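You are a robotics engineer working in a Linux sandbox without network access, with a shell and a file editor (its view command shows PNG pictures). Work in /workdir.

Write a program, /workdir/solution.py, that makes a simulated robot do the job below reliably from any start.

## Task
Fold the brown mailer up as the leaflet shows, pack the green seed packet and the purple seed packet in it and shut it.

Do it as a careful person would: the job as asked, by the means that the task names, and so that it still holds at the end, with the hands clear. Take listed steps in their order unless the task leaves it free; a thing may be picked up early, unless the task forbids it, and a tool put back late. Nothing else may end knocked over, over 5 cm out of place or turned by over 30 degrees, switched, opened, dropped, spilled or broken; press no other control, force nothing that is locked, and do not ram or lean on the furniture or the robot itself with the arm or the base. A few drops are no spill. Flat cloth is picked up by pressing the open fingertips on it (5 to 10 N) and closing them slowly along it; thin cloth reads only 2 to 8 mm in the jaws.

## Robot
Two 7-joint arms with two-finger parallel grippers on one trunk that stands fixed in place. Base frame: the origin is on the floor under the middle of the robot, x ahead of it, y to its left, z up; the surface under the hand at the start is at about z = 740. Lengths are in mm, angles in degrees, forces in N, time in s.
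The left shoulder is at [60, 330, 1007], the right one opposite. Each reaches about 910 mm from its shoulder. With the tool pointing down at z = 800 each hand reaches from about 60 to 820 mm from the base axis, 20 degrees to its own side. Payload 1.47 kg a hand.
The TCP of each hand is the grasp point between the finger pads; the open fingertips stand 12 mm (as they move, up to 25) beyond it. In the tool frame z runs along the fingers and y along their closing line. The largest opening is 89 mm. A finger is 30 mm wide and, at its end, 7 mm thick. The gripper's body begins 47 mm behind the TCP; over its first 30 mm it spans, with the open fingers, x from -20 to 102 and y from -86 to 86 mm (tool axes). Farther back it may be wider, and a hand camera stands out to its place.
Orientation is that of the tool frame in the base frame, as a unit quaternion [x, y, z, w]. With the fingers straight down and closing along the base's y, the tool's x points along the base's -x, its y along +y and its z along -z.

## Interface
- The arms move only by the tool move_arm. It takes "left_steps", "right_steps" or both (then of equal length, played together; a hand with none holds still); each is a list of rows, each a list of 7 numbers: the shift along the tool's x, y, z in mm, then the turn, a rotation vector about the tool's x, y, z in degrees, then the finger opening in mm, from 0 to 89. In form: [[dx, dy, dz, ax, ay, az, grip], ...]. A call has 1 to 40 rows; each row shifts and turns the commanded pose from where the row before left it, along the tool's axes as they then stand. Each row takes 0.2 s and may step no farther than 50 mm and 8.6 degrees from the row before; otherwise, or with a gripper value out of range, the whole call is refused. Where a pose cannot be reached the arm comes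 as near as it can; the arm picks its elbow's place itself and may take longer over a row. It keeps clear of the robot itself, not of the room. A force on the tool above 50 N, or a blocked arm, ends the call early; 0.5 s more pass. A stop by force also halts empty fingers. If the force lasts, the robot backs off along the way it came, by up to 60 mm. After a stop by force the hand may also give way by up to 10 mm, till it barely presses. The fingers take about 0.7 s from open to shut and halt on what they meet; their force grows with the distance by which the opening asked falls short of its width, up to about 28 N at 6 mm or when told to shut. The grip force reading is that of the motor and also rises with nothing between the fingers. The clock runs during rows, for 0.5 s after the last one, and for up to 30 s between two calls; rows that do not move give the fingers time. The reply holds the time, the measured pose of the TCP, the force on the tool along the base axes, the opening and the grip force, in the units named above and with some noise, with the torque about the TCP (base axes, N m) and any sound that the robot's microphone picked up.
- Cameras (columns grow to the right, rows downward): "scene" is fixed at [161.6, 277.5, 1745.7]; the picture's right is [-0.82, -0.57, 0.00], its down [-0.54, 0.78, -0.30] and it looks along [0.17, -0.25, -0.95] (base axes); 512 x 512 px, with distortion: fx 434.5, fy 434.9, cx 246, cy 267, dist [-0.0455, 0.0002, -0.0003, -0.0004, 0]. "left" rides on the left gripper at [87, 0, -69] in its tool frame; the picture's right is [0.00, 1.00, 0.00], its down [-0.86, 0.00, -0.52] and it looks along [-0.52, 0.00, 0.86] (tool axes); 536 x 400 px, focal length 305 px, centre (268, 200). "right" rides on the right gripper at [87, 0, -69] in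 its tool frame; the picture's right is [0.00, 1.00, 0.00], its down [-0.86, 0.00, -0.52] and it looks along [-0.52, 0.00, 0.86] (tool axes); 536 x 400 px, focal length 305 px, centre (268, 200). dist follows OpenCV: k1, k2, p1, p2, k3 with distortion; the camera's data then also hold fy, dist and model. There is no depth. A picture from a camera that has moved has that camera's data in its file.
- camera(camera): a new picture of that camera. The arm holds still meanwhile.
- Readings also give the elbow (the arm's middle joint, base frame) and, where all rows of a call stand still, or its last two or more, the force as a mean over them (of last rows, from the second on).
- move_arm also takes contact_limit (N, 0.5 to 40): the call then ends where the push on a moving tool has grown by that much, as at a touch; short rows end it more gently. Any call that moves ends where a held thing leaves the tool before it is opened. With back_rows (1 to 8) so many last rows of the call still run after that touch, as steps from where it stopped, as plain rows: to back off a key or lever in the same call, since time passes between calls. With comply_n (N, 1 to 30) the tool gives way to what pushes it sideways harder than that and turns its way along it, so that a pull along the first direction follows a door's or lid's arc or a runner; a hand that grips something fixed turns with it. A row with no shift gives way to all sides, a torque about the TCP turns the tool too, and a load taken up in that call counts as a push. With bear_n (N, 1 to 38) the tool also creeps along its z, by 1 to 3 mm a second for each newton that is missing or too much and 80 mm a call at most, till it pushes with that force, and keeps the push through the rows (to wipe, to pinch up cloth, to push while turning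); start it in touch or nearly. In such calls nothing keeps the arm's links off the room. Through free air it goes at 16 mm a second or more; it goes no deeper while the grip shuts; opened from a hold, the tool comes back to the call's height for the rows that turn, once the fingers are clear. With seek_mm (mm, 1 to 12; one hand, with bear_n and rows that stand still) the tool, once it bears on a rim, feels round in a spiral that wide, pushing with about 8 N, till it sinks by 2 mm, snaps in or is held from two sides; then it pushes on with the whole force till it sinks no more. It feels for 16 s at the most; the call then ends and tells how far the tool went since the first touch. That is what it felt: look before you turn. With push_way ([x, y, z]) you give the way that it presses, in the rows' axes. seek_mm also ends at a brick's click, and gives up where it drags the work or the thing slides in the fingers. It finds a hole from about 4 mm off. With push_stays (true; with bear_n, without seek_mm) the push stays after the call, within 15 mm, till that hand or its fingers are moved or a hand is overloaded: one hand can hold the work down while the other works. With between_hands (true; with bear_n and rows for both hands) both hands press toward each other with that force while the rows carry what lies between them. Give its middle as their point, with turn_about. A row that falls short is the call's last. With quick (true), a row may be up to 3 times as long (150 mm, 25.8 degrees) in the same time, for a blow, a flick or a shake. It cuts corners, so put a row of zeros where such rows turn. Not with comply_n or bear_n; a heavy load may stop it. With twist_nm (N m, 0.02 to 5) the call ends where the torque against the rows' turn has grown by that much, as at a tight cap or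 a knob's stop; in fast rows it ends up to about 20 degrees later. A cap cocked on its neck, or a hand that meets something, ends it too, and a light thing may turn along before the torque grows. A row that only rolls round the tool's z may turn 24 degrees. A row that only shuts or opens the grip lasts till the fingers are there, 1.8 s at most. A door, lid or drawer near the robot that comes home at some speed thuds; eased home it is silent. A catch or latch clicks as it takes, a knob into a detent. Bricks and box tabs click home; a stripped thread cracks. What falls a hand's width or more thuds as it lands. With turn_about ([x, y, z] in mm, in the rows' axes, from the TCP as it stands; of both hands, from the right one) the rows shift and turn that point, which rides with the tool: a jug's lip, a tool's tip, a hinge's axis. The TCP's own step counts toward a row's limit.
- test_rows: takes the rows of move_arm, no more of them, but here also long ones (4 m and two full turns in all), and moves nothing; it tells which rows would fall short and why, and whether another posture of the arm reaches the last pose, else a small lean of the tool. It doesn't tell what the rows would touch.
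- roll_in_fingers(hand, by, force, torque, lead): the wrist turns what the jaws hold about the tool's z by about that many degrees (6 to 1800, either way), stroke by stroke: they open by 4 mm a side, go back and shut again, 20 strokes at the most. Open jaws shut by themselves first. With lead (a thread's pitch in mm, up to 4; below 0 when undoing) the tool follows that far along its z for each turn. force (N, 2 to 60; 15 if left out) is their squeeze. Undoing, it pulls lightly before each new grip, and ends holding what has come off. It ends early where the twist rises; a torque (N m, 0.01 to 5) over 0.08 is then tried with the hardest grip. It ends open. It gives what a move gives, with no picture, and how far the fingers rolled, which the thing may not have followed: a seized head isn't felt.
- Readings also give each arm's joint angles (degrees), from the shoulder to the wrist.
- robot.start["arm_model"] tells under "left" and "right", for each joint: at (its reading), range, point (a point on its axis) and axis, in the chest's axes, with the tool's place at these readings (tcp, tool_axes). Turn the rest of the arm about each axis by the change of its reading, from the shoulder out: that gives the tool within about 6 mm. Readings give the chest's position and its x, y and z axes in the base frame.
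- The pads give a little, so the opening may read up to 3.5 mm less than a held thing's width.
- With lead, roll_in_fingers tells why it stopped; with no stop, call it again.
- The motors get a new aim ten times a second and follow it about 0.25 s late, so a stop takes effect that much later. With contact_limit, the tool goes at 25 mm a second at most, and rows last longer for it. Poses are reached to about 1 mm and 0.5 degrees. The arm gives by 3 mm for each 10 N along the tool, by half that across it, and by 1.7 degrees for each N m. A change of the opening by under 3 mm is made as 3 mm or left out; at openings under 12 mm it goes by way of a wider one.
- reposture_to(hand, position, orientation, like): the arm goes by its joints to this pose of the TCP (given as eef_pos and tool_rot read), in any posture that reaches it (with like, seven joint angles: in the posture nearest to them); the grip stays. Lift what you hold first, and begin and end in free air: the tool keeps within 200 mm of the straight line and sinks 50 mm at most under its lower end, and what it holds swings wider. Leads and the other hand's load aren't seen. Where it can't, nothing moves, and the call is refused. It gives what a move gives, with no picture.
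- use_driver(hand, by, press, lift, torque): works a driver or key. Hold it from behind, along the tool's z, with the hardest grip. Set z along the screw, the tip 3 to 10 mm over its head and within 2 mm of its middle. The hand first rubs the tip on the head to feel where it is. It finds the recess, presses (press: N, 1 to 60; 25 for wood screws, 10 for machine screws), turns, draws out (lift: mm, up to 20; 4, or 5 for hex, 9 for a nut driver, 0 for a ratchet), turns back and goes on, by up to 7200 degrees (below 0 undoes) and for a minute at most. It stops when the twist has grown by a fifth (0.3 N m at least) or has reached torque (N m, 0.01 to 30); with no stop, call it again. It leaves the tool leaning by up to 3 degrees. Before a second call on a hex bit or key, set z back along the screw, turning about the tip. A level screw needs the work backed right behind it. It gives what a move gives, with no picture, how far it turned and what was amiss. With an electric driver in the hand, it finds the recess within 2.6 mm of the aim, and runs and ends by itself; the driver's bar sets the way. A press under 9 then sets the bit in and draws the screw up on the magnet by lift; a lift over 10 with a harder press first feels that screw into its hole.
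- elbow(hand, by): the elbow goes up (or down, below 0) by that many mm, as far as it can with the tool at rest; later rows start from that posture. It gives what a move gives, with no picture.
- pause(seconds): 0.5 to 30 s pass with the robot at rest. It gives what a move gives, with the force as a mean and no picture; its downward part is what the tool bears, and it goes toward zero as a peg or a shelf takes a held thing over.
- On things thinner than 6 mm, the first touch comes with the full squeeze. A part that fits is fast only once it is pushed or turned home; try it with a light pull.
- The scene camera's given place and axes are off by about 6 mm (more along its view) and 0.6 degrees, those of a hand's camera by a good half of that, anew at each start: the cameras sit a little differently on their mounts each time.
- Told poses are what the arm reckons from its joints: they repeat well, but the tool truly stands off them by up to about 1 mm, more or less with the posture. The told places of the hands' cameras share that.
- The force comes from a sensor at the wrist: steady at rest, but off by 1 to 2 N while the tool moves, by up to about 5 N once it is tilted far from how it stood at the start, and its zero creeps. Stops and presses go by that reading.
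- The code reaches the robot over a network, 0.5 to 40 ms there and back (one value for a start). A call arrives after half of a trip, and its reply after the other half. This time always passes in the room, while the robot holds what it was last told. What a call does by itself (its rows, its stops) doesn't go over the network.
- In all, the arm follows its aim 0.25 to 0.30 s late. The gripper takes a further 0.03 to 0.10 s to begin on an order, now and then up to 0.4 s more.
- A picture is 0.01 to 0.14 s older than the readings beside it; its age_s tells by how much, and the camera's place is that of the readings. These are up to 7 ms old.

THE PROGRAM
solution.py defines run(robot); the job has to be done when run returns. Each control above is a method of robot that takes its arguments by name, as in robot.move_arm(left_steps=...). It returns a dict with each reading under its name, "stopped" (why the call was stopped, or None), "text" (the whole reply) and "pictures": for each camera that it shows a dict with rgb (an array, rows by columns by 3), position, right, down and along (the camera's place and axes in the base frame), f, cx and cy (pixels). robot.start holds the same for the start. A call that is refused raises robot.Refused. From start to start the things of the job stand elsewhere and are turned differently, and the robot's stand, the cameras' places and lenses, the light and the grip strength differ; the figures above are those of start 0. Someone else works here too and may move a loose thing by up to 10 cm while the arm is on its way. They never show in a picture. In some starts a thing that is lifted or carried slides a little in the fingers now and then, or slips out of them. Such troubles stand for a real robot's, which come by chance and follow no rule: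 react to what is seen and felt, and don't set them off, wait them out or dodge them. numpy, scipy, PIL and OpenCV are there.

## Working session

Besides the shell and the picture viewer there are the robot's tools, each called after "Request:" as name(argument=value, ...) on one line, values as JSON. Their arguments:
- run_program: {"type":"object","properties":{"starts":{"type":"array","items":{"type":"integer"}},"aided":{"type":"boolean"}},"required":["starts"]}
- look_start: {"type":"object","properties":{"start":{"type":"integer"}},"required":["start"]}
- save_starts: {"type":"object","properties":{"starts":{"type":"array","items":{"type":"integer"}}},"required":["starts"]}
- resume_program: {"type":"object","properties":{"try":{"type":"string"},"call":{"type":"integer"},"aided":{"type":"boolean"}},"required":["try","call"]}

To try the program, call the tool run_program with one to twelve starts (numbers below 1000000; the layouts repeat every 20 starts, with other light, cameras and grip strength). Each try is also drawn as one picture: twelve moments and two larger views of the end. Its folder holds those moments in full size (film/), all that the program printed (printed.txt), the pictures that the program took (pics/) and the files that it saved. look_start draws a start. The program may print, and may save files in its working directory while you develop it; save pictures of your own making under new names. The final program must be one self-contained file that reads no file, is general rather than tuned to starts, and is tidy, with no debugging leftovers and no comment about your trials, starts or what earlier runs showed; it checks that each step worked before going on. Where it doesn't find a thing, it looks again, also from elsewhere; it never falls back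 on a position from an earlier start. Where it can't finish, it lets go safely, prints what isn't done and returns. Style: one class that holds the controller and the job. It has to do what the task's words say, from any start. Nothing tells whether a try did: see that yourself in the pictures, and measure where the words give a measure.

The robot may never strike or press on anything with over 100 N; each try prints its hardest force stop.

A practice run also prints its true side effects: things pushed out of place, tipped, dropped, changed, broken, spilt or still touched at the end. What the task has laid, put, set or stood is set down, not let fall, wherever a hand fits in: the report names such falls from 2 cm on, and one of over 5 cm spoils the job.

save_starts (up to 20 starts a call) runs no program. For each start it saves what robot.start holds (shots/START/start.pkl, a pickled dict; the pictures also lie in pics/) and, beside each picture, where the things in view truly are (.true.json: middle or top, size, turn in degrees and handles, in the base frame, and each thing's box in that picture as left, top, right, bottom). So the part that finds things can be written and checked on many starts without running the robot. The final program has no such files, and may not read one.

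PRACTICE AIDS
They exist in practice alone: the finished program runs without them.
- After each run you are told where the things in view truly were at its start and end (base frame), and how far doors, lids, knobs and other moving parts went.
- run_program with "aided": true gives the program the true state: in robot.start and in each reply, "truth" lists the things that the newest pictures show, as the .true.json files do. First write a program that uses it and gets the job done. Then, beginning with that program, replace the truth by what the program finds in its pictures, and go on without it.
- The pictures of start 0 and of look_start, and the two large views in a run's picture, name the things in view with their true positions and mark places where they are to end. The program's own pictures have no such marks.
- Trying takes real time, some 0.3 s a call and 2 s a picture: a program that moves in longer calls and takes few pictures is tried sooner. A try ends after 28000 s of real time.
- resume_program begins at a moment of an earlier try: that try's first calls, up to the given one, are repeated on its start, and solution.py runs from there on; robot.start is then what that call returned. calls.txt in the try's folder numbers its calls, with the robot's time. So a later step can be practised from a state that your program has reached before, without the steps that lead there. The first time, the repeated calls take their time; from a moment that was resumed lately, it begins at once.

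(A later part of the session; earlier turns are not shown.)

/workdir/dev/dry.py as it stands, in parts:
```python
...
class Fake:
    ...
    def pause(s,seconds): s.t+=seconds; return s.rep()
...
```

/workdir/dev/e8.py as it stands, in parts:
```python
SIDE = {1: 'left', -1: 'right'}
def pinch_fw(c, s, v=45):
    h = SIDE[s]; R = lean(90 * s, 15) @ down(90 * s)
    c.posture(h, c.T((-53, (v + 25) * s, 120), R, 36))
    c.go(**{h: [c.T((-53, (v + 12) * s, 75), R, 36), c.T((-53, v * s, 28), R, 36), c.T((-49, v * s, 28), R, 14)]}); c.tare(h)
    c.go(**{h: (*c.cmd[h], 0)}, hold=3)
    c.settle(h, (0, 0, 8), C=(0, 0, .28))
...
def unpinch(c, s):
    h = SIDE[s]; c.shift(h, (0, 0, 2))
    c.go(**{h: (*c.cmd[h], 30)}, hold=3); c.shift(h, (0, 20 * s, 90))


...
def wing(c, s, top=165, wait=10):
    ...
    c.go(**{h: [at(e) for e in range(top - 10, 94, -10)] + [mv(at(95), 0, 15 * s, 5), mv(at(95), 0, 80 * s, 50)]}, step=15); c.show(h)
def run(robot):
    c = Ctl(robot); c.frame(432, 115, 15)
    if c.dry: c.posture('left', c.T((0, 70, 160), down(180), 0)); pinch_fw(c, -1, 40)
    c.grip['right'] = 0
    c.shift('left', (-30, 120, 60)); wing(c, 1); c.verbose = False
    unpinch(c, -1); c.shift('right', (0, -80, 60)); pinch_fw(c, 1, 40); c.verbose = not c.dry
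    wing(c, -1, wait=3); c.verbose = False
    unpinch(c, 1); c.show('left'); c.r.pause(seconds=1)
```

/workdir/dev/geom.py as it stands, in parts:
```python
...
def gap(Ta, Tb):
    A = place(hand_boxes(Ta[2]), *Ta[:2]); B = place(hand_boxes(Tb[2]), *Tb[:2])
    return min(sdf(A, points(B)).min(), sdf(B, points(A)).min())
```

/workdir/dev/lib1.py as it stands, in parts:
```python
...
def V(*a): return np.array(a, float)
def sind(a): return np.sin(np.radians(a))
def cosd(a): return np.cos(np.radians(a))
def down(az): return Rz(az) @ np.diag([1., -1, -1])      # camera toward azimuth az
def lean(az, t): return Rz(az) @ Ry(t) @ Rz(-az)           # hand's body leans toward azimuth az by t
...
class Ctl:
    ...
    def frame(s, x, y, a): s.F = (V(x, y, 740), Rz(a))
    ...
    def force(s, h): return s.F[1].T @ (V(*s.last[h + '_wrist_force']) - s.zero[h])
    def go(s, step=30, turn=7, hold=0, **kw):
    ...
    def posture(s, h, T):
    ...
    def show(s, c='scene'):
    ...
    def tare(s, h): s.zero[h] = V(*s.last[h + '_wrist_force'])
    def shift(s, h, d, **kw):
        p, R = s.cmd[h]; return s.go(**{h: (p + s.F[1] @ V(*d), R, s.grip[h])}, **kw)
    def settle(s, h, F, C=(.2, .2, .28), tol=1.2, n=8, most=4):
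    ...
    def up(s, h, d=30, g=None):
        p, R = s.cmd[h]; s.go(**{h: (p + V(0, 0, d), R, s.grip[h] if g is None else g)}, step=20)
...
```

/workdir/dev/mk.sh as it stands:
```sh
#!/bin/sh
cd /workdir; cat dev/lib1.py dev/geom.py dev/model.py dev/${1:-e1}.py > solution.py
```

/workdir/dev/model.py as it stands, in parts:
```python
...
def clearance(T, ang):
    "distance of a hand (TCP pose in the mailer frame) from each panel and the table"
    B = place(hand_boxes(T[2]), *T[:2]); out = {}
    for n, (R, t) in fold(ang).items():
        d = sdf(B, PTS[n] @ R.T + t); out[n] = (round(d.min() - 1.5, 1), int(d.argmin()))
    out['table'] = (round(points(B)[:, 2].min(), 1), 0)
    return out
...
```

```bash
cd /workdir; grep -n -A3 pause runs/034_start7/calls.txt | head -4; python3 - <<'E'
src=open('dev/e8.py').read()
src=src[:src.index('def run(')]+'''def rim_pose(c, s, dz=0): return c.T((-5, 86.5 * s, 62 + dz), lean(90 * s, 20) @ down(90 * s), 60)
def rim(c, s, N=18):
    h = SIDE[s]; mv = lambda T, *d: (T[0] + c.F[1] @ V(*d), *T[1:])
    c.posture(h, mv(rim_pose(c, s, 70), 0, 40 * s, 0))
    c.go(**{h: [mv(rim_pose(c, s, 40), 0, 15 * s, 0), rim_pose(c, s, 5)]}); c.tare(h)
    c.go(**{h: rim_pose(c, s, -1)}, step=4); c.settle(h, (0, 0, N), tol=2)
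def flap_point(th, f, r):
    d = lambda a: V(-sind(a), cosd(a))
    return V(49, 62.5) + 94.5 * d(th) + r * d(th + f) + 1.5 * d(th + f - 90)
def tuck_pose(c, s, th, f, r=42):
    u, z = flap_point(th, f, r); a = th + f
    return c.T((u + 15 * np.clip((90 - a) / 10, -1, 1), 10 * s, z), down(0), 0)
def shut(c, s):
    h = SIDE[s]; at = lambda *k: tuck_pose(c, s, *k); mv = lambda T, *d: (T[0] + c.F[1] @ V(*d), *T[1:])
    T = mv(at(0, 0, 38), 15, 0, 0)
    c.posture(h, mv(T, 0, 90 * s, 50)); c.go(**{h: [mv(T, 0, 0, 40), T]}); c.tare(h)
    c.go(**{h: [at(t, 0, 38) for t in range(0, 41, 10)]}, step=15); c.show(h)
    c.go(**{h: [at(t, 0, 38) for t in range(50, 71, 10)]}, step=15); c.show(h)
    c.go(**{h: [at(75, 3, 36), at(80, 5, 30), at(85, 8, 30), at(85, 16, 40)]}, step=10); c.show(h)
    for k in ((85, 35), (83, 55), (78, 70), (70, 84), (62, 96), (56, 104), (54, 110, 40), (60, 104, 38), (66, 99, 36)):
        c.go(**{h: at(*k)}, step=6, contact_limit=10); print(k); c.show(h)
        if c.last['stopped']: break
    c.shift(h, (-15, 0, 0)); c.show(h); c.up(h, 70); c.show(h)
def run(robot):
    c = Ctl(robot); c.frame(432, 115, 15)
    if c.dry: c.posture('left', c.T((0, 170, 160), down(180), 0)); pinch_fw(c, -1, 40)
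    c.grip['right'] = 0; c.verbose = False
    rim(c, 1); unpinch(c, -1); c.shift('right', (0, -80, 60))
    wing(c, -1, wait=3); c.r.pause(seconds=1); c.verbose = not c.dry
    shut(c, -1)
'''
open('dev/e8.py','w').write(src)
E
cat > /tmp/t.py <<'E'
for n in ('lib1','geom','model','bik','e8'): exec(open(f'/workdir/dev/{n}.py').read())
class C(Ctl):
    def __init__(s): s.F=(np.zeros(3),np.eye(3))
c=C(); box={k:90 for k in 'FW BW LBE LFE RBE RFE LOW ROW LWT RWT LIW RIW LLW RLW'.split()}
for k in ((0,0),(20,0),(40,0),(70,0),(85,16),(85, 35), (83, 55), (78, 70), (70, 84), (62, 96), (56, 104), (54, 110, 40), (60, 104, 38), (66, 99, 36)):
  for T in (rim_pose(c,1),tuck_pose(c,-1,*k)):
    cl=clearance(T,dict(box,lid=k[0],TF=k[1]))
    print(k,{k:(float(v[0]),v[1]) for k,v in cl.items() if v[0]<8},end=' | ')
  print()
E
python3 /tmp/t.py; python3 dev/dry.py e8 | grep -v '^('| tail -30; sh dev/mk.sh e8
```

```text
34:34 64.8 s pause
35-35 64.8 s camera
36-36 67.4 s move_arm
37-37 67.4 s camera
(0, 0) {'FW': (7.6, 0), 'LFE': (6.1, 0), 'LBE': (6.5, 6), 'LOW': (0.8, 6), 'LWT': (0.8, 6), 'LIW': (3.0, 6), 'LLW': (4.3, 6)} | (0, 0) {'TF': (-0.5, 0)} | 
(20, 0) {'FW': (7.6, 0), 'TF': (2.7, 14), 'LFE': (6.1, 0), 'LBE': (6.5, 6), 'LOW': (0.8, 6), 'LWT': (0.8, 6), 'LIW': (3.0, 6), 'LLW': (3.4, 6)} | (20, 0) {'TF': (0.1, 0)} | 
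(40, 0) {'FW': (7.6, 0), 'lid': (6.3, 7), 'LFE': (6.1, 0), 'LBE': (6.5, 6), 'LOW': (0.8, 6), 'LWT': (0.8, 6), 'LIW': (3.0, 6), 'LLW': (3.5, 6)} | (40, 0) {'TF': (0.4, 0)} | 
(70, 0) {'FW': (7.6, 0), 'lid': (3.7, 6), 'LFE': (6.1, 0), 'LBE': (6.5, 6), 'LOW': (0.8, 6), 'LWT': (0.8, 6), 'LIW': (3.0, 6), 'LLW': (3.5, 6)} | (70, 0) {'TF': (0.5, 0)} | 
(85, 16) {'FW': (7.6, 0), 'lid': (4.0, 0), 'LFE': (6.1, 0), 'LBE': (6.5, 6), 'LOW': (0.8, 6), 'LWT': (0.8, 6), 'LIW': (3.0, 6), 'LLW': (3.4, 0)} | (85, 16) {'TF': (0.4, 0)} | 
(85, 35) {'FW': (7.6, 0), 'lid': (4.0, 0), 'LFE': (6.1, 0), 'LBE': (6.5, 6), 'LOW': (0.8, 6), 'LWT': (0.8, 6), 'LIW': (3.0, 6), 'LLW': (3.4, 0)} | (85, 35) {'TF': (0.5, 0)} | 
(83, 55) {'FW': (7.6, 0), 'lid': (3.8, 6), 'LFE': (6.1, 0), 'LBE': (6.5, 6), 'LOW': (0.8, 6), 'LWT': (0.8, 6), 'LIW': (3.0, 6), 'LLW': (3.5, 0)} | (83, 55) {'TF': (0.5, 0)} | 
(78, 70) {'FW': (7.6, 0), 'lid': (3.4, 6), 'LFE': (6.1, 0), 'LBE': (6.5, 6), 'LOW': (0.8, 6), 'LWT': (0.8, 6), 'LIW': (3.0, 6), 'LLW': (3.4, 6)} | (78, 70) {'TF': (0.3, 0)} | 
(70, 84) {'FW': (7.6, 0), 'lid': (3.7, 6), 'LFE': (6.1, 0), 'LBE': (6.5, 6), 'LOW': (0.8, 6), 'LWT': (0.8, 6), 'LIW': (3.0, 6), 'LLW': (3.5, 6)} | (70, 84) {'TF': (0.2, 0)} | 
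(62, 96) {'FW': (7.6, 0), 'lid': (4.7, 6), 'LFE': (6.1, 0), 'LBE': (6.5, 6), 'LOW': (0.8, 6), 'LWT': (0.8, 6), 'LIW': (3.0, 6), 'LLW': (3.5, 6)} | (62, 96) {'FW': (5.8, 0), 'TF': (0.1, 0)} | 
(56, 104) {'FW': (7.6, 0), 'lid': (5.5, 6), 'LFE': (6.1, 0), 'LBE': (6.5, 6), 'LOW': (0.8, 6), 'LWT': (0.8, 6), 'LIW': (3.0, 6), 'LLW': (3.5, 6)} | (56, 104) {'TF': (0.1, 0)} | 
(54, 110, 40) {'FW': (7.6, 0), 'lid': (5.8, 6), 'LFE': (6.1, 0), 'LBE': (6.5, 6), 'LOW': (0.8, 6), 'LWT': (0.8, 6), 'LIW': (3.0, 6), 'LLW': (3.4, 6)} | (54, 110, 40) {'TF': (-0.5, 0)} | 
(60, 104, 38) {'FW': (7.6, 0), 'lid': (5.0, 6), 'LFE': (6.1, 0), 'LBE': (6.5, 6), 'LOW': (0.8, 6), 'LWT': (0.8, 6), 'LIW': (3.0, 6), 'LLW': (3.4, 6)} | (60, 104, 38) {'TF': (-0.0, 0)} | 
(66, 99, 36) {'FW': (7.6, 0), 'lid': (4.2, 6), 'LFE': (6.1, 0), 'LBE': (6.5, 6), 'LOW': (0.8, 6), 'LWT': (0.8, 6), 'LIW': (3.0, 6), 'LLW': (3.5, 6)} | (66, 99, 36) {'FW': (3.6, 0), 'TF': (-0.5, 0)} | 
```

```bash
cd /workdir; awk '$2>540 && $2<560' runs/034_start7/calls.txt
```

```text
347 541.0 s move_arm
348 541.0 s camera
349 551.5 s pause
350 555.1 s move_arm
351 555.1 s camera
352 555.9 s move_arm
353 557.4 s move_arm
354 558.8 s move_arm
```

Request:
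resume_program(try="034_start7", call=350, aided=true)

```text
start 7: the program ran to its end; ended at 616 s after 59 calls; force stops 0; side effects: seed box flap is still touched; seed box left side is still touched; seed box left roll is still touched; picture: runs/035_start7/film.png
truly, at the start (base frame, mm): brown mailer middle [341.0, 143.0, 741.0], turned -88.0 degrees; seed packet middle [246.0, -74.0, 749.0], turned -6.0 degrees; brown mailer inside top [345.0, 143.0, 743.0], turned -88.0 degrees; seed packet middle [463.0, -40.0, 749.0], turned -101.0 degrees; drive brush middle [436.0, -173.0, 769.0], turned -90.0 degrees; brown mailer left back ear middle [416.0, 242.0, 741.0], turned to 0.0 degrees (shut 90.0, open 0.0); brown mailer left lid wing middle [495.0, 238.0, 741.0], turned to 0.0 degrees (shut 90.0, open 0.0); brown mailer left wall top middle [336.0, 286.0, 741.0], turned to -0.0 degrees (shut 90.0, open 0.0); brown mailer left inner wall middle [335.0, 319.0, 741.0], turned to -0.0 degrees (shut 90.0, open 0.0); brown mailer left outer wall middle [337.0, 252.0, 741.0], turned to -0.0 degrees (shut 90.0, open 0.0); short brush middle [420.0, -241.0, 769.0], turned -90.0 degrees; divider middle [395.0, 511.0, 789.0], turned 0.0 degrees; roller rest middle [420.0, -206.0, 747.0], turned -90.0 degrees; brown mailer back wall middle [421.0, 146.0, 741.0], turned to -0.0 degrees (shut 90.0, open 0.0); brown mailer lid middle [499.0, 149.0, 741.0], turned to -0.0 degrees (shut 90.0, open 0.0); brown mailer right inner wall middle [348.0, -33.0, 741.0], turned to -0.0 degrees (shut 90.0, open 0.0)
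truly, at the end (base frame, mm): brown mailer middle [436.0, 115.0, 741.0], turned -74.0 degrees; seed packet middle [246.0, -74.0, 749.0], turned -6.0 degrees; brown mailer inside top [439.0, 116.0, 743.0], turned -74.0 degrees; seed packet middle [463.0, -40.0, 749.0], turned -101.0 degrees; brown mailer left wall top middle [415.0, 186.0, 802.0], turned to 93.9 degrees (shut 90.0, open 0.0); brown mailer left lid wing middle [415.0, 177.0, 813.0], turned to 95.2 degrees (shut 90.0, open 0.0); brown mailer tuck flap middle [384.0, 100.0, 867.0], turned to 19.1 degrees (shut 90.0, open 0.0); brown mailer left outer wall middle [414.0, 190.0, 772.0], turned to 90.4 degrees (shut 90.0, open 0.0); brown mailer left inner wall middle [416.0, 183.0, 772.0], turned to 85.4 degrees (shut 90.0, open 0.0); brown mailer left front ear middle [389.0, 179.0, 770.0], turned to 90.0 degrees (shut 90.0, open 0.0); brown mailer lid middle [445.0, 118.0, 831.0], turned to 52.6 degrees (shut 90.0, open 0.0); brown mailer front wall middle [389.0, 102.0, 772.0], turned to 90.7 degrees (shut 90.0, open 0.0); brown mailer back wall middle [482.0, 128.0, 772.0], turned to 90.9 degrees (shut 90.0, open 0.0); brown mailer right lid wing middle [451.0, 51.0, 813.0], turned to 93.7 degrees (shut 90.0, open 0.0); brown mailer right wall top middle [456.0, 43.0, 803.0], turned to 83.7 degrees (shut 90.0, open 0.0); brown mailer right inner wall middle [455.0, 46.0, 774.0], turned to 95.6 degrees (shut 90.0, open 0.0)
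truly, parts that move: brown mailer left back ear turns from 90 (shut) to 0 (open) degrees: 0 at the start, 0 to 90.2 on the way, 90.1 at the end; brown mailer left lid wing turns from 90 (shut) to 0 (open) degrees: 0 at the start, -0.8 to 159.7 on the way, 95.2 at the end; brown mailer left wall top turns from 90 (shut) to 0 (open) degrees: -0 at the start, -0 to 94 on the way, 93.9 at the end; brown mailer left inner wall turns from 90 (shut) to 0 (open) degrees: -0 at the start, -0 to 85.4 on the way, 85.4 at the end; brown mailer left outer wall turns from 90 (shut) to 0 (open) degrees: -0 at the start, -0 to 90.4 on the way, 90.4 at the end; brown mailer back wall turns from 90 (shut) to 0 (open) degrees: -0 at the start, -0 to 91.3 on the way, 90.9 at the end; brown mailer lid turns from 90 (shut) to 0 (open) degrees: -0 at the start, -4.1 to 87.8 on the way, 52.6 at the end; brown mailer right inner wall turns from 90 (shut) to 0 (open) degrees: -0 at the start, -0 to 95.6 on the way, 95.6 at the end
settle l 7 tip [-5.3 85.8 59.8] [-3.4  0.4 17.4] [-2.9  1.5 17. ] [-2.4  0.2 16.5] [-3.2  0.9 18.5]
   T FW=90 LBE=90 LFE=90 LIW=85 LLW=95 LOW=90 LWT=94 RIW=95 RLW=32 ROW=90 RWT=84 at=(431.0, 114.0, 743.0, 14.0, 1) lid=7
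   T RLW=86 at=(432.0, 114.0, 743.0, 14.0, 1) lid=1
   T RFE=89 RLW=136 at=(432.0, 114.0, 744.0, 14.0, 2) lid=-1
   T RLW=164 at=(432.0, 114.0, 742.0, 15.0, 0) lid=-4
   T BW=89 RLW=94 lid=-1
596s r tip[ 79.9  -9.7 194.6] e[-0.7  0.3 -0.4] F[-0.1  0.   0. ] w0.0 
598s r tip[-20.  -10.  165.1] e[-0.   0.1  0.1] F[1.3 0.2 0.1] w0.0 
   T BW=91 TF=4 at=(432.0, 114.0, 741.0, 14.0, 0) lid=37
600s r tip[-60.2  -9.5 108.9] e[-0.3  0.6 -0.3] F[ 0.9 -0.1  0.9] w0.0 
   T lid=68
603s r tip[-99.7 -10.   64.5] e[-0.1  0.1 -0.1] F[-0.5  0.4  0.8] w0.0 
   T TF=3 lid=88
604s r tip[-96.8  -9.8  53.7] e[0.3 0.3 2.6] F[-2.6 -0.8  4.9] w0.0 
(85, 35)
   T FW=91 TF=22 lid=87
605s r tip[-91.3 -10.1  44.5] e[-2.3 -0.   0.7] F[-5.  -0.4  3.3] w0.0 
(83, 55)
   T TF=40
606s r tip[-84.1  -9.8  46.3] e[-2.   0.3 -1. ] F[-5.5 -0.7  2.2] w0.0 
(78, 70)
   T TF=42 at=(436.0, 115.0, 741.0, 16.0, 0) lid=86
607s r tip[-75.1  -9.2  58.2] e[-0.6  0.8  0.5] F[-3.   0.1  2.3] w0.0 
(70, 84)
   T RIW=96 TF=29 lid=88
608s r tip[-65.7  -9.9  69.2] e[0.8 0.1 0.7] F[-0.7  0.3  0.4] w0.0 
(62, 96)
   T TF=20 lid=85
610s r tip[-59.6 -10.4  76.5] e[ 0.4 -0.3  0.1] F[-0.   0.3  0.5] w0.0 
(56, 104)
   T lid=81
611s r tip[-56.  -10.5  79.3] e[-1.1 -0.5 -0.7] F[-1.1 -0.6  1. ] w0.0 
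(54, 110, 40)
   T TF=19 lid=80
613s r tip[-59.4 -10.2  74.2] e[ 0.3 -0.2  0.5] F[-0.8  0.5  0.8] w0.0 
(60, 104, 38)
   T lid=83
614s r tip[-62.3 -10.6  66.7] e[ 0.7 -0.5  0.1] F[0.1 0.1 0.6] w0.0 
(66, 99, 36)
   T lid=86
614s r tip[-77.8 -10.   66.8] e[0.2 0.  0.2] F[0.1 0.5 0.6] w0.0 
   T lid=84
616s r tip[-77.9 -10.9 137. ] e[ 0.1 -0.8  0.4] F[ 0.1  0.2 -0.3] w0.0 
   T lid=53
```

```bash
cd /workdir; grep pause runs/035_start7/calls.txt | tail -1; python3 - <<'E'
src=open('dev/e8.py').read()
src=src[:src.index('def flap_point(')]+'''dv = lambda a: V(-sind(a), cosd(a))
def flap_point(th, f, r, out=1.5): return V(49, 62.5) + 94.5 * dv(th) + r * dv(th + f) + out * dv(th + f - 90)
def front_pose(c, s, p, l, W, y=0):
    "point y (toward the back) of the fingertips' line at p"
    R = lean(180, l) @ down(90 * s)
    return c.T((p[0], 5 * s, p[1]), R, float(W), V(0, y * np.sign(R[0, 1]), 0))
def crease_pose(c, s, th, l, W=0): return front_pose(c, s, flap_point(th, l - th, 22, 0), l, W)
def wedge_pose(c, s, th, f, l, r=35, gap=0):
    p = flap_point(th, f, r); y = dv(l - 90); n = dv(th - 90)
    W = (1.5 - (p - V(49, 62.5)) @ n) / (y @ n) + gap
    return front_pose(c, s, p, l, W, -W / 2)
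def lid_pose(c, s, th, r, l, W): return front_pose(c, s, V(49, 62.5) + r * dv(th) + 1.5 * dv(th - 90), l, W, W / 2)
mv = lambda c, T, *d: (T[0] + c.F[1] @ V(*d), *T[1:])
def crease(c, s):
    h = SIDE[s]; T = crease_pose(c, s, 0, 0, 40)
    c.posture(h, mv(c, T, 0, 40 * s, 80)); c.go(**{h: [mv(c, T, 0, 0, 50), T]}); c.tare(h)
    c.go(**{h: (*c.cmd[h], 0)}, hold=3)
    c.go(**{h: [crease_pose(c, s, -60 * k, 55 * k) for k in np.linspace(0, 1, 9)[1:]]}, step=15); c.show(h)
    c.r.pause(seconds=3)
    c.go(**{h: [crease_pose(c, s, t, 55) for t in range(-50, 1, 10)]}, step=15)
    c.go(**{h: (*c.cmd[h], 30)}, hold=2); p, R = c.cmd[h]; c.go(**{h: (p - 50 * R[:, 2], R, 30)}); c.show(h)
    T = lid_pose(c, s, -25, 82, -15, 0); T = mv(c, T, 12, 0, 0)
    c.go(**{h: [(mv(c, T, -90, 0, 110)[0], T[1], 0), mv(c, T, 10, 0, 80), T]})
    c.go(**{h: [mv(c, lid_pose(c, s, t, 82, -15, 0), 6 * cosd(t), 0, 3) for t in range(-15, 61, 15)]}, step=15); c.show(h)
    c.go(**{h: [mv(c, lid_pose(c, s, t, 82, -15, 0), 6 * cosd(t), 0, 3) for t in range(45, 14, -15)]}, step=15); c.shift(h, (10, 0, 40)); c.show(h)
def shut(c, s):
    h = SIDE[s]; at = lambda *k, **kw: wedge_pose(c, s, *k, **kw)
    T = at(30, 62, -20, gap=14)
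    c.go(**{h: [mv(c, T, 0, 0, 25), T]}); c.tare(h); c.show(h)
    for k in ((33, 75, -14), (37, 88, -5), (42, 100, 5), (47, 110, 14), (54, 111, 22), (61, 108, 29), (66, 104, 33, 30)):
        c.go(**{h: at(*k)}, step=6, turn=4); print(k); c.show(h)
    c.go(**{h: [lid_pose(c, s, 66, 62, 33, 55), lid_pose(c, s, 70, 65, 22, 70), lid_pose(c, s, 76, 70, 10, 70), lid_pose(c, s, 83, 75, 0, 70)]}, step=6, turn=4); c.show(h)
    c.go(**{h: lid_pose(c, s, 88, 80, 0, 70)}, step=4); c.show(h)
    for i in range(4):
        c.shift(h, (0, 0, -2), step=2); c.show(h)
        if c.force(h)[2] > 14: break
    c.up(h, 60); c.show(h); c.r.pause(seconds=10); c.show(h)
def run(robot):
    c = Ctl(robot); c.frame(432, 114.5, 14.5)
    if c.dry: c.posture('right', c.T((0, -170, 160), down(180), 0)); rim(c, 1)
    c.verbose = False; crease(c, -1); c.r.pause(seconds=1); c.verbose = not c.dry
    shut(c, -1)
'''
open('dev/e9.py','w').write(src)
E
cat > /tmp/t.py <<'E'
for n in ('lib1','geom','model','bik','e9'): exec(open(f'/workdir/dev/{n}.py').read())
class C(Ctl):
    def __init__(s): s.F=(np.zeros(3),np.eye(3))
c=C(); box={k:90 for k in 'FW BW LBE LFE RBE RFE LOW ROW LWT RWT LIW RIW LLW RLW'.split()}
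L=[((0,0),crease_pose(c,-1,0,0,40)),((-60,115),crease_pose(c,-1,-60,55)),((0,55),crease_pose(c,-1,0,55,30))]
L+=[(k,wedge_pose(c,-1,*k)) for k in ((30,62,-20),(33, 75, -14), (37, 88, -5), (42, 100, 5), (47, 110, 14), (54, 111, 22), (61, 108, 29), (66, 104, 33, 30))]
L+=[((k[0],f),lid_pose(c,-1,*k)) for k,f in (((66, 62, 33, 55),99),((70, 65, 22, 70),96),((76,70,10,70),93),((83,75,0,70),91),((90,80,0,70),90),((0,82,-15,0),60))]
for k,T in L:
    cl=clearance(T,dict(box,lid=k[0],TF=k[1]))
    print(k,round(T[2]),{k:(float(v[0]),v[1]) for k,v in cl.items() if v[0]<8},round(gap(T,rim_pose(c,1))))
E
python3 /tmp/t.py; python3 dev/dry.py e9 | grep -v '^('| tail -30; sh dev/mk.sh e9
```

```text
379 590.5 s pause
(0, 0) 40 {} 56
(-60, 115) 0 {'TF': (-1.5, 0)} 11
(0, 55) 30 {} 42
(30, 62, -20) 49 {'lid': (0.6, 0), 'TF': (0.3, 6)} 32
(33, 75, -14) 51 {'lid': (0.1, 0), 'TF': (0.3, 6)} 27
(37, 88, -5) 49 {'lid': (0.1, 0), 'TF': (0.3, 6)} 25
(42, 100, 5) 45 {'lid': (0.5, 0), 'TF': (0.3, 6)} 22
(47, 110, 14) 42 {'lid': (0.5, 0), 'TF': (0.3, 6)} 20
(54, 111, 22) 41 {'lid': (0.7, 0), 'TF': (0.3, 6)} 26
(61, 108, 29) 42 {'lid': (0.3, 0), 'TF': (0.3, 6)} 39
(66, 104, 33, 30) 37 {'FW': (5.4, 6), 'lid': (0.1, 0), 'TF': (1.0, 6)} 43
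(66, 99) 55 {'FW': (3.0, 6), 'lid': (0.8, 0), 'TF': (3.0, 6)} 45
(70, 96) 70 {'lid': (0.3, 0)} 42
(76, 93) 70 {'lid': (0.7, 0)} 33
(83, 91) 70 {'lid': (0.3, 0)} 24
(90, 90) 70 {'lid': (-0.0, 0)} 29
(0, 60) 0 {'lid': (-5.2, 7), 'TF': (-5.2, 7)} 63
   IK right 7 [523.3 132.9 876.3] [  21.7   30.2   32.7  110.7 -107.3   40.6  173. ] 194.1
   IK right 8 [444.  112.4 923.5] [ 52.1  10.9   4.  124.3 -93.6  33.5 173. ] 196.9
   IK right 9 [444.  112.4 923.5] [ 52.4  10.9   3.7 124.3 -93.6  33.5 173. ] 196.9
   IK right 10 [404.4 102.2 952.2] [ 60.8   2.6  -0.7 130.2 -86.9  35.8 173. ] 175.5
   IK right 11 [533.2 135.5 899.6] [ 40.3  66.8   7.6  23.2   0.2 102.9 119.7] 15.7
   IK right 21 [399.3 100.9 845. ] [ 56.1  15.2  -2.  126.2 -49.7  23.3 173. ] 2.2
   IK right 22 [392.9  99.2 842. ] [ 82.   16.3 -28.3 129.  -51.5  17.6 173. ] 33.0
```

```bash
cd /workdir; ls; ls dev; wc -l dev/*.py; cat dev/lib1.py
```

```text
dev
pics
runs
shots
solution.py
start0
bik.py
dry.py
e1.py
e2.py
e3.py
e4.py
e5.py
e6.py
e7.py
e8.py
e9.py
geom.py
lib0.py
lib1.py
m.py
map1.py
mk.sh
model.py
rect.py
side2d.py
   24 dev/bik.py
   29 dev/dry.py
   34 dev/e1.py
   16 dev/e2.py
   80 dev/e3.py
   34 dev/e4.py
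   86 dev/e5.py
   83 dev/e6.py
   96 dev/e7.py
   78 dev/e8.py
   96 dev/e9.py
   34 dev/geom.py
   44 dev/lib0.py
  157 dev/lib1.py
   12 dev/m.py
   25 dev/map1.py
   59 dev/model.py
   25 dev/rect.py
   36 dev/side2d.py
 1048 total
import numpy as np, cv2
from scipy.spatial.transform import Rotation as Rot, Slerp
np.set_printoptions(precision=1, suppress=True, linewidth=200)
HANDS = ('left', 'right')
def Rx(a): return Rot.from_euler('x', a, degrees=True).as_matrix()
def Ry(a): return Rot.from_euler('y', a, degrees=True).as_matrix()
def Rz(a): return Rot.from_euler('z', a, degrees=True).as_matrix()
def V(*a): return np.array(a, float)
def sind(a): return np.sin(np.radians(a))
def cosd(a): return np.cos(np.radians(a))
def down(az): return Rz(az) @ np.diag([1., -1, -1])      # camera toward azimuth az
def lean(az, t): return Rz(az) @ Ry(t) @ Rz(-az)           # hand's body leans toward azimuth az by t
def tipz(w): return 12 + np.sqrt(55**2 - (w / 2 - 9)**2) - 42.04
def angle(A, B): return np.degrees(Rot.from_matrix(A.T @ B).magnitude())

MODEL = {'left': {'at': [53.61, -29.04, -41.79, 127.01, -19.46, 76.26, -159.56], 'range': [[-175.0, 175.0], [-116.0, 118.0], [-175.0, 175.0], [-3.0, 181.0], [-175.0, 175.0], [-95.0, 178.0], [-175.0, 175.0]], 'point': [[60.0, 330.0, 0.0], [60.0, 330.0, 0.0], [-24.4, 444.5, 256.2], [24.1, 437.7, 275.2], [361.2, 339.9, 264.9], [361.2, 339.9, 264.9], [432.5, 313.5, 167.9]], 'axis': [[0.0, 0.0, -1.0], [0.805, 0.5933, 0.0], [0.288, -0.3908, -0.8743], [0.2545, 0.9114, -0.3235], [-0.9106, 0.3385, 0.2373], [0.3485, 0.9373, 0.0001], [-0.0002, 0.0, 1.0]], 'slides': [False, False, False, False, False, False, False], 'tcp': [432.5, 313.5, 18.1], 'tool_axes': [[-1.0, -0.0008, -0.0002], [-0.0008, 1.0, 0.0], [0.0002, 0.0, -1.0]]}, 'right': {'at': [40.92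, -12.48, -2.13, 115.09, -0.49, 77.37, -141.08], 'range': [[-175.0, 175.0], [-116.0, 118.0], [-175.0, 175.0], [-3.0, 181.0], [-175.0, 175.0], [-95.0, 178.0], [-175.0, 175.0]], 'point': [[60.0, -330.0, 0.0], [60.0, -330.0, 0.0], [12.2, -371.5, 286.1], [52.1, -339.4, 297.4], [325.7, -119.1, 298.2], [325.7, -119.1, 298.2], [384.8, -71.4, 201.2]], 'axis': [[0.0, 0.0, 1.0], [-0.655, 0.7556, 0.0], [-0.1633, -0.1415, 0.9764], [-0.6272, 0.7788, 0.008], [0.759, 0.6134, -0.2185], [-0.6286, 0.7777, -0.0004], [0.0004, -0.0001, -1.0]], 'slides': [False, False, False, False, False, False, False], 'tcp': [384.9, -71.4, 51.4], 'tool_axes': [[-1.0, -0.0005, -0.0004], [-0.0005, 1.0, -0.0001], [0.0004, -0.0001, -1.0]]}}
class Arm:
    def __init__(s, m, chest):
        s.at = V(*m['at']); s.lim = np.array(m['range']); s.pt = np.array(m['point']) + chest
        s.ax = np.array(m['axis']); s.ax /= np.linalg.norm(s.ax, axis=1)[:, None]
        s.tcp = V(*m['tcp']) + chest; s.R0 = Rot.from_matrix(np.array(m['tool_axes']).T).as_matrix()
    def fk(s, q):
        R, t = np.eye(3), np.zeros(3); P, A = [], []
        Ms = Rot.from_rotvec(s.ax * (q - s.at)[:, None], degrees=True).as_matrix()
        for M, p, a in zip(Ms, s.pt, s.ax):
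            P.append(R @ p + t); A.append(R @ a)
            t = R @ (p - M @ p) + t; R = R @ M
        return R @ s.tcp + t, R @ s.R0, np.array(P), np.array(A)
    def ik(s, p, R, q, rest=None):
        q = V(*q)
        for it in range(100):
            x, X, P, A = s.fk(q)
            e = np.r_[(p - x) / 300, Rot.from_matrix(R @ X.T).as_rotvec()]
            J = np.vstack([np.cross(A, x - P).T / 300, A.T])
            Ji = J.T @ np.linalg.inv(J @ J.T + 1e-4 * np.eye(6))
            d = np.degrees(Ji @ e)
            if it < 80: d += (np.eye(7) - Ji @ J) @ (V(0, 0, -.3, 0, 0, 0, 0) * q)
            d *= min(1, 15 / max(1e-9, np.abs(d).max()))
            q = np.clip(q + d, s.lim[:, 0] + 2, s.lim[:, 1] - 2)
            if np.abs(d).max() < .02: break
        return q, np.linalg.norm(e) * 300

class Ctl:
    def __init__(s, robot):
        s.r = robot; s.last = robot.start
        if 'left_eef_pos' not in s.last: s.last = robot.pause(seconds=0.5)
        s.grip = {h: float(np.clip(round(s.last[h + '_width']), 0, 89)) for h in HANDS}
        s.cmd = {h: s.pose(h) for h in HANDS}
        s.F = (np.zeros(3), np.eye(3)); s.seen = {}; s.dry = hasattr(robot, 'dry') and robot.dry is True; s.verbose = not s.dry; s.zero = {h: np.zeros(3) for h in HANDS}
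        s.arm = {h: Arm(robot.start.get('arm_model', MODEL)[h], V(0, 0, 1007)) for h in HANDS}
    def pose(s, h):
        return V(*s.last[h + '_eef_pos']), Rot.from_quat(s.last[h + '_tool_rot']).as_matrix()
    def frame(s, x, y, a): s.F = (V(x, y, 740), Rz(a))
    def T(s, p, R, g, off=(0, 0, 0)):
        "TCP pose that puts the fingertip point (+off, tool axes) at p of the mailer frame"
        o, M = s.F; R = M @ R
        return o + M @ V(*p) - R @ (V(*off) + V(0, 0, tipz(g))), R, g
    def tip(s, h):
        p, R = s.pose(h); o, M = s.F
        return M.T @ (p + R[:, 2] * tipz(s.last[h + '_width']) - o)
    def force(s, h): return s.F[1].T @ (V(*s.last[h + '_wrist_force']) - s.zero[h])
    def go(s, step=30, turn=7, hold=0, **kw):
        tg = {h: kw.pop(h) for h in HANDS if h in kw}
        tg = {h: (w if isinstance(w, list) else [w]) for h, w in tg.items()}
        m = max(len(w) for w in tg.values())
        cur = {h: (*s.cmd[h], s.grip[h]) for h in tg}; rows = {h: [] for h in tg}; ends = {h: [] for h in tg}
        for k in range(m):
            nx = {h: w[min(k, len(w) - 1)] for h, w in tg.items()}
            n = max(1, *[int(np.ceil(max(np.linalg.norm(nx[h][0] - cur[h][0]) / step, angle(nx[h][1], cur[h][1]) / turn) - 1e-6)) for h in tg])
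            for h in tg:
                (p0, R0, g0), (p, R, g) = cur[h], nx[h]
                rv = Rot.from_matrix(R0.T @ R).as_rotvec() / n; D = Rot.from_rotvec(rv).as_matrix(); RR = R0
                for i in range(n):
                    rows[h].append([*map(float, RR.T @ (p - p0) / n), *map(float, np.degrees(rv)), float(g)]); RR = RR @ D
                    ends[h].append((p0 + (p - p0) * (i + 1) / n, RR, g))
                cur[h] = nx[h]
        for h in tg:
            rows[h] += [[0.] * 6 + [float(cur[h][2])]] * hold; ends[h] += [cur[h]] * hold
        N = len(next(iter(rows.values())))
        at = lambda h, i: ends[h][i] if h in tg else (*s.cmd[h], s.grip[h])
        gaps = [gap(at('left', i), at('right', i)) for i in sorted({*range(0, N, 3), N - 1})]
        if min(gaps) < 8: print('   !! hands', np.array(gaps))
        if min(gaps) < 0 and not s.dry: raise SystemExit
        for i in range(0, N, 40):
            s.last = s.r.move_arm(**{h + '_steps': r[i:i + 40] for h, r in rows.items()}, **kw)
            for h in tg:
                p, R, g = ends[h][min(N, i + 40) - 1]; s.cmd[h] = (p, R); s.grip[h] = g
            odd = s.last['stopped'] or 'out of reach' in s.last['text'] or 'bear_n' in kw or 'comply_n' in kw
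            if s.verbose or odd:
                for h in tg:
                    q, Q = s.pose(h); p, R = s.cmd[h]
                    print(f"{s.last['time_s']:.0f}s {h[0]} tip{s.tip(h)} e{s.F[1].T @ (q - p)} F{s.force(h)} w{s.last[h + '_width']}", (s.last['stopped'] or '')[:70])
            s.notes()
            if odd:
                for h in tg: s.cmd[h] = s.pose(h)
                if 'out of reach' in s.last['text']: raise SystemExit
                if s.last['stopped'] and 'passed its limit' in s.last['stopped']: raise SystemExit
                if s.last['stopped'] and 'held thing left' in s.last['stopped']: return s.go(step, turn, hold, **{h: w[-1] for h, w in tg.items()}, **kw)
                if s.last['stopped']: break
        return s.last
    def notes(s):
        for l in s.last['text'].split('\n'):
            if l and not (l.startswith(('time_s', 'left_', 'right_', 'chest', 'stops so', 'stopped in')) or 'joints allow' in l): print('   >', l[:220])
    def posture(s, h, T):
        p, R, g = T; a = s.arm[h]; best = None
        for j7 in (0, -120, 120):
            j1 = np.degrees(np.arctan2(p[1] - a.pt[0][1], p[0] - 60)) * a.ax[0][2]
            q, e = a.ik(p, R, [j1, 0, 0, 80, 0, 80, j7])
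            c = e * 100 + np.abs(q[[2, 4, 6]]).sum()
            if best is None or c < best[0]: best = (c, q, e)
        s.last = s.r.reposture_to(hand=h, position=[*map(float, p)], orientation=[*map(float, Rot.from_matrix(R).as_quat())], like=[*map(float, best[1])])
        s.cmd[h] = (p, R)
        s.notes()
    def cam(s, c):
        r = s.r.camera(camera=c); s.truth = r.get('truth')
        return r['pictures'][c]
    def show(s, c='scene'):
        s.cam(c); t = s.truth
        if t is None: return
        t = t['things'] if isinstance(t, dict) else t
        ab = lambda n: ''.join(w[0] for w in n.split()[2:]).upper() if n != 'brown mailer lid' else 'lid'
        now = {ab(x['name']): round(x['now']) for x in t if 'now' in x and 'mailer' in x['name']}
        now.update({'at': (*x['centre'], x['yaw'] + 90, x['tilt']) for x in t if x['name'] == 'brown mailer'})
        new = {k: v for k, v in now.items() if v != s.seen.get(k, 0)}; s.seen.update(now)
        print('   T', ' '.join(f'{k}={v}' for k, v in sorted(new.items())))
    def tare(s, h): s.zero[h] = V(*s.last[h + '_wrist_force'])
    def shift(s, h, d, **kw):
        p, R = s.cmd[h]; return s.go(**{h: (p + s.F[1] @ V(*d), R, s.grip[h])}, **kw)
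    def settle(s, h, F, C=(.2, .2, .28), tol=1.2, n=8, most=4):
        if s.dry: return True
        v = s.verbose; s.verbose = False; C = V(*C); log = []
        for i in range(n):
            e = (V(*F) - s.force(h)) * (C > 0); log.append(str(s.force(h)))
            if np.abs(e).max() < tol: break
            s.shift(h, np.clip(-C * e, -most, most))
        s.verbose = v; print('settle', h[0], i, 'tip', s.tip(h), *log[-4:])
        return np.abs(e).max() < tol
    def hold(s, h, p, R, g, N=25, z=3.0):
        C = np.array([(a * 15, b * (g / 2 + k), 0) for a in (-1, 1) for b in (-1, 1) for k in (0, 5)]) @ R.T
        low = C[C[:, 2] < C[:, 2].min() + .5].mean(0); q = V(*p, z) - low
        s.go(**{h: [s.T(q + V(0, 0, 25), R, g), s.T(q + V(0, 0, 5), R, g)]}); s.tare(h)
        s.shift(h, (0, 0, -7), step=4)
        s.settle(h, (0, 0, N), tol=2)
    def release(s, h, d=30):
        s.settle(h, (0, 0, 6), tol=3); s.up(h, d)
    def up(s, h, d=30, g=None):
        p, R = s.cmd[h]; s.go(**{h: (p + V(0, 0, d), R, s.grip[h] if g is None else g)}, step=20)
    def padoff(s, R, g, toward): return (0, g / 2 * np.sign(R[:, 1] @ V(*toward)), 0)
    def locate(s, cam='scene'):
        if s.dry: return
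        s.show(cam); t = s.truth['things'] if isinstance(s.truth, dict) else s.truth
        m = [x for x in t if x['name'] == 'brown mailer']
        if m: s.frame(*m[0]['centre'][:2], m[0]['yaw'] + 90)
    def check(s, h, ang, T=None, lim=6, tag=''):
        p, R, g = T or (*s.cmd[h], s.grip[h]); o, M = s.F
        cl = clearance((M.T @ (p - o), M.T @ R, g), ang)
        print('   clear', tag, h[0], {k: (float(v[0]), v[1]) for k, v in cl.items() if v[0] < lim})
```

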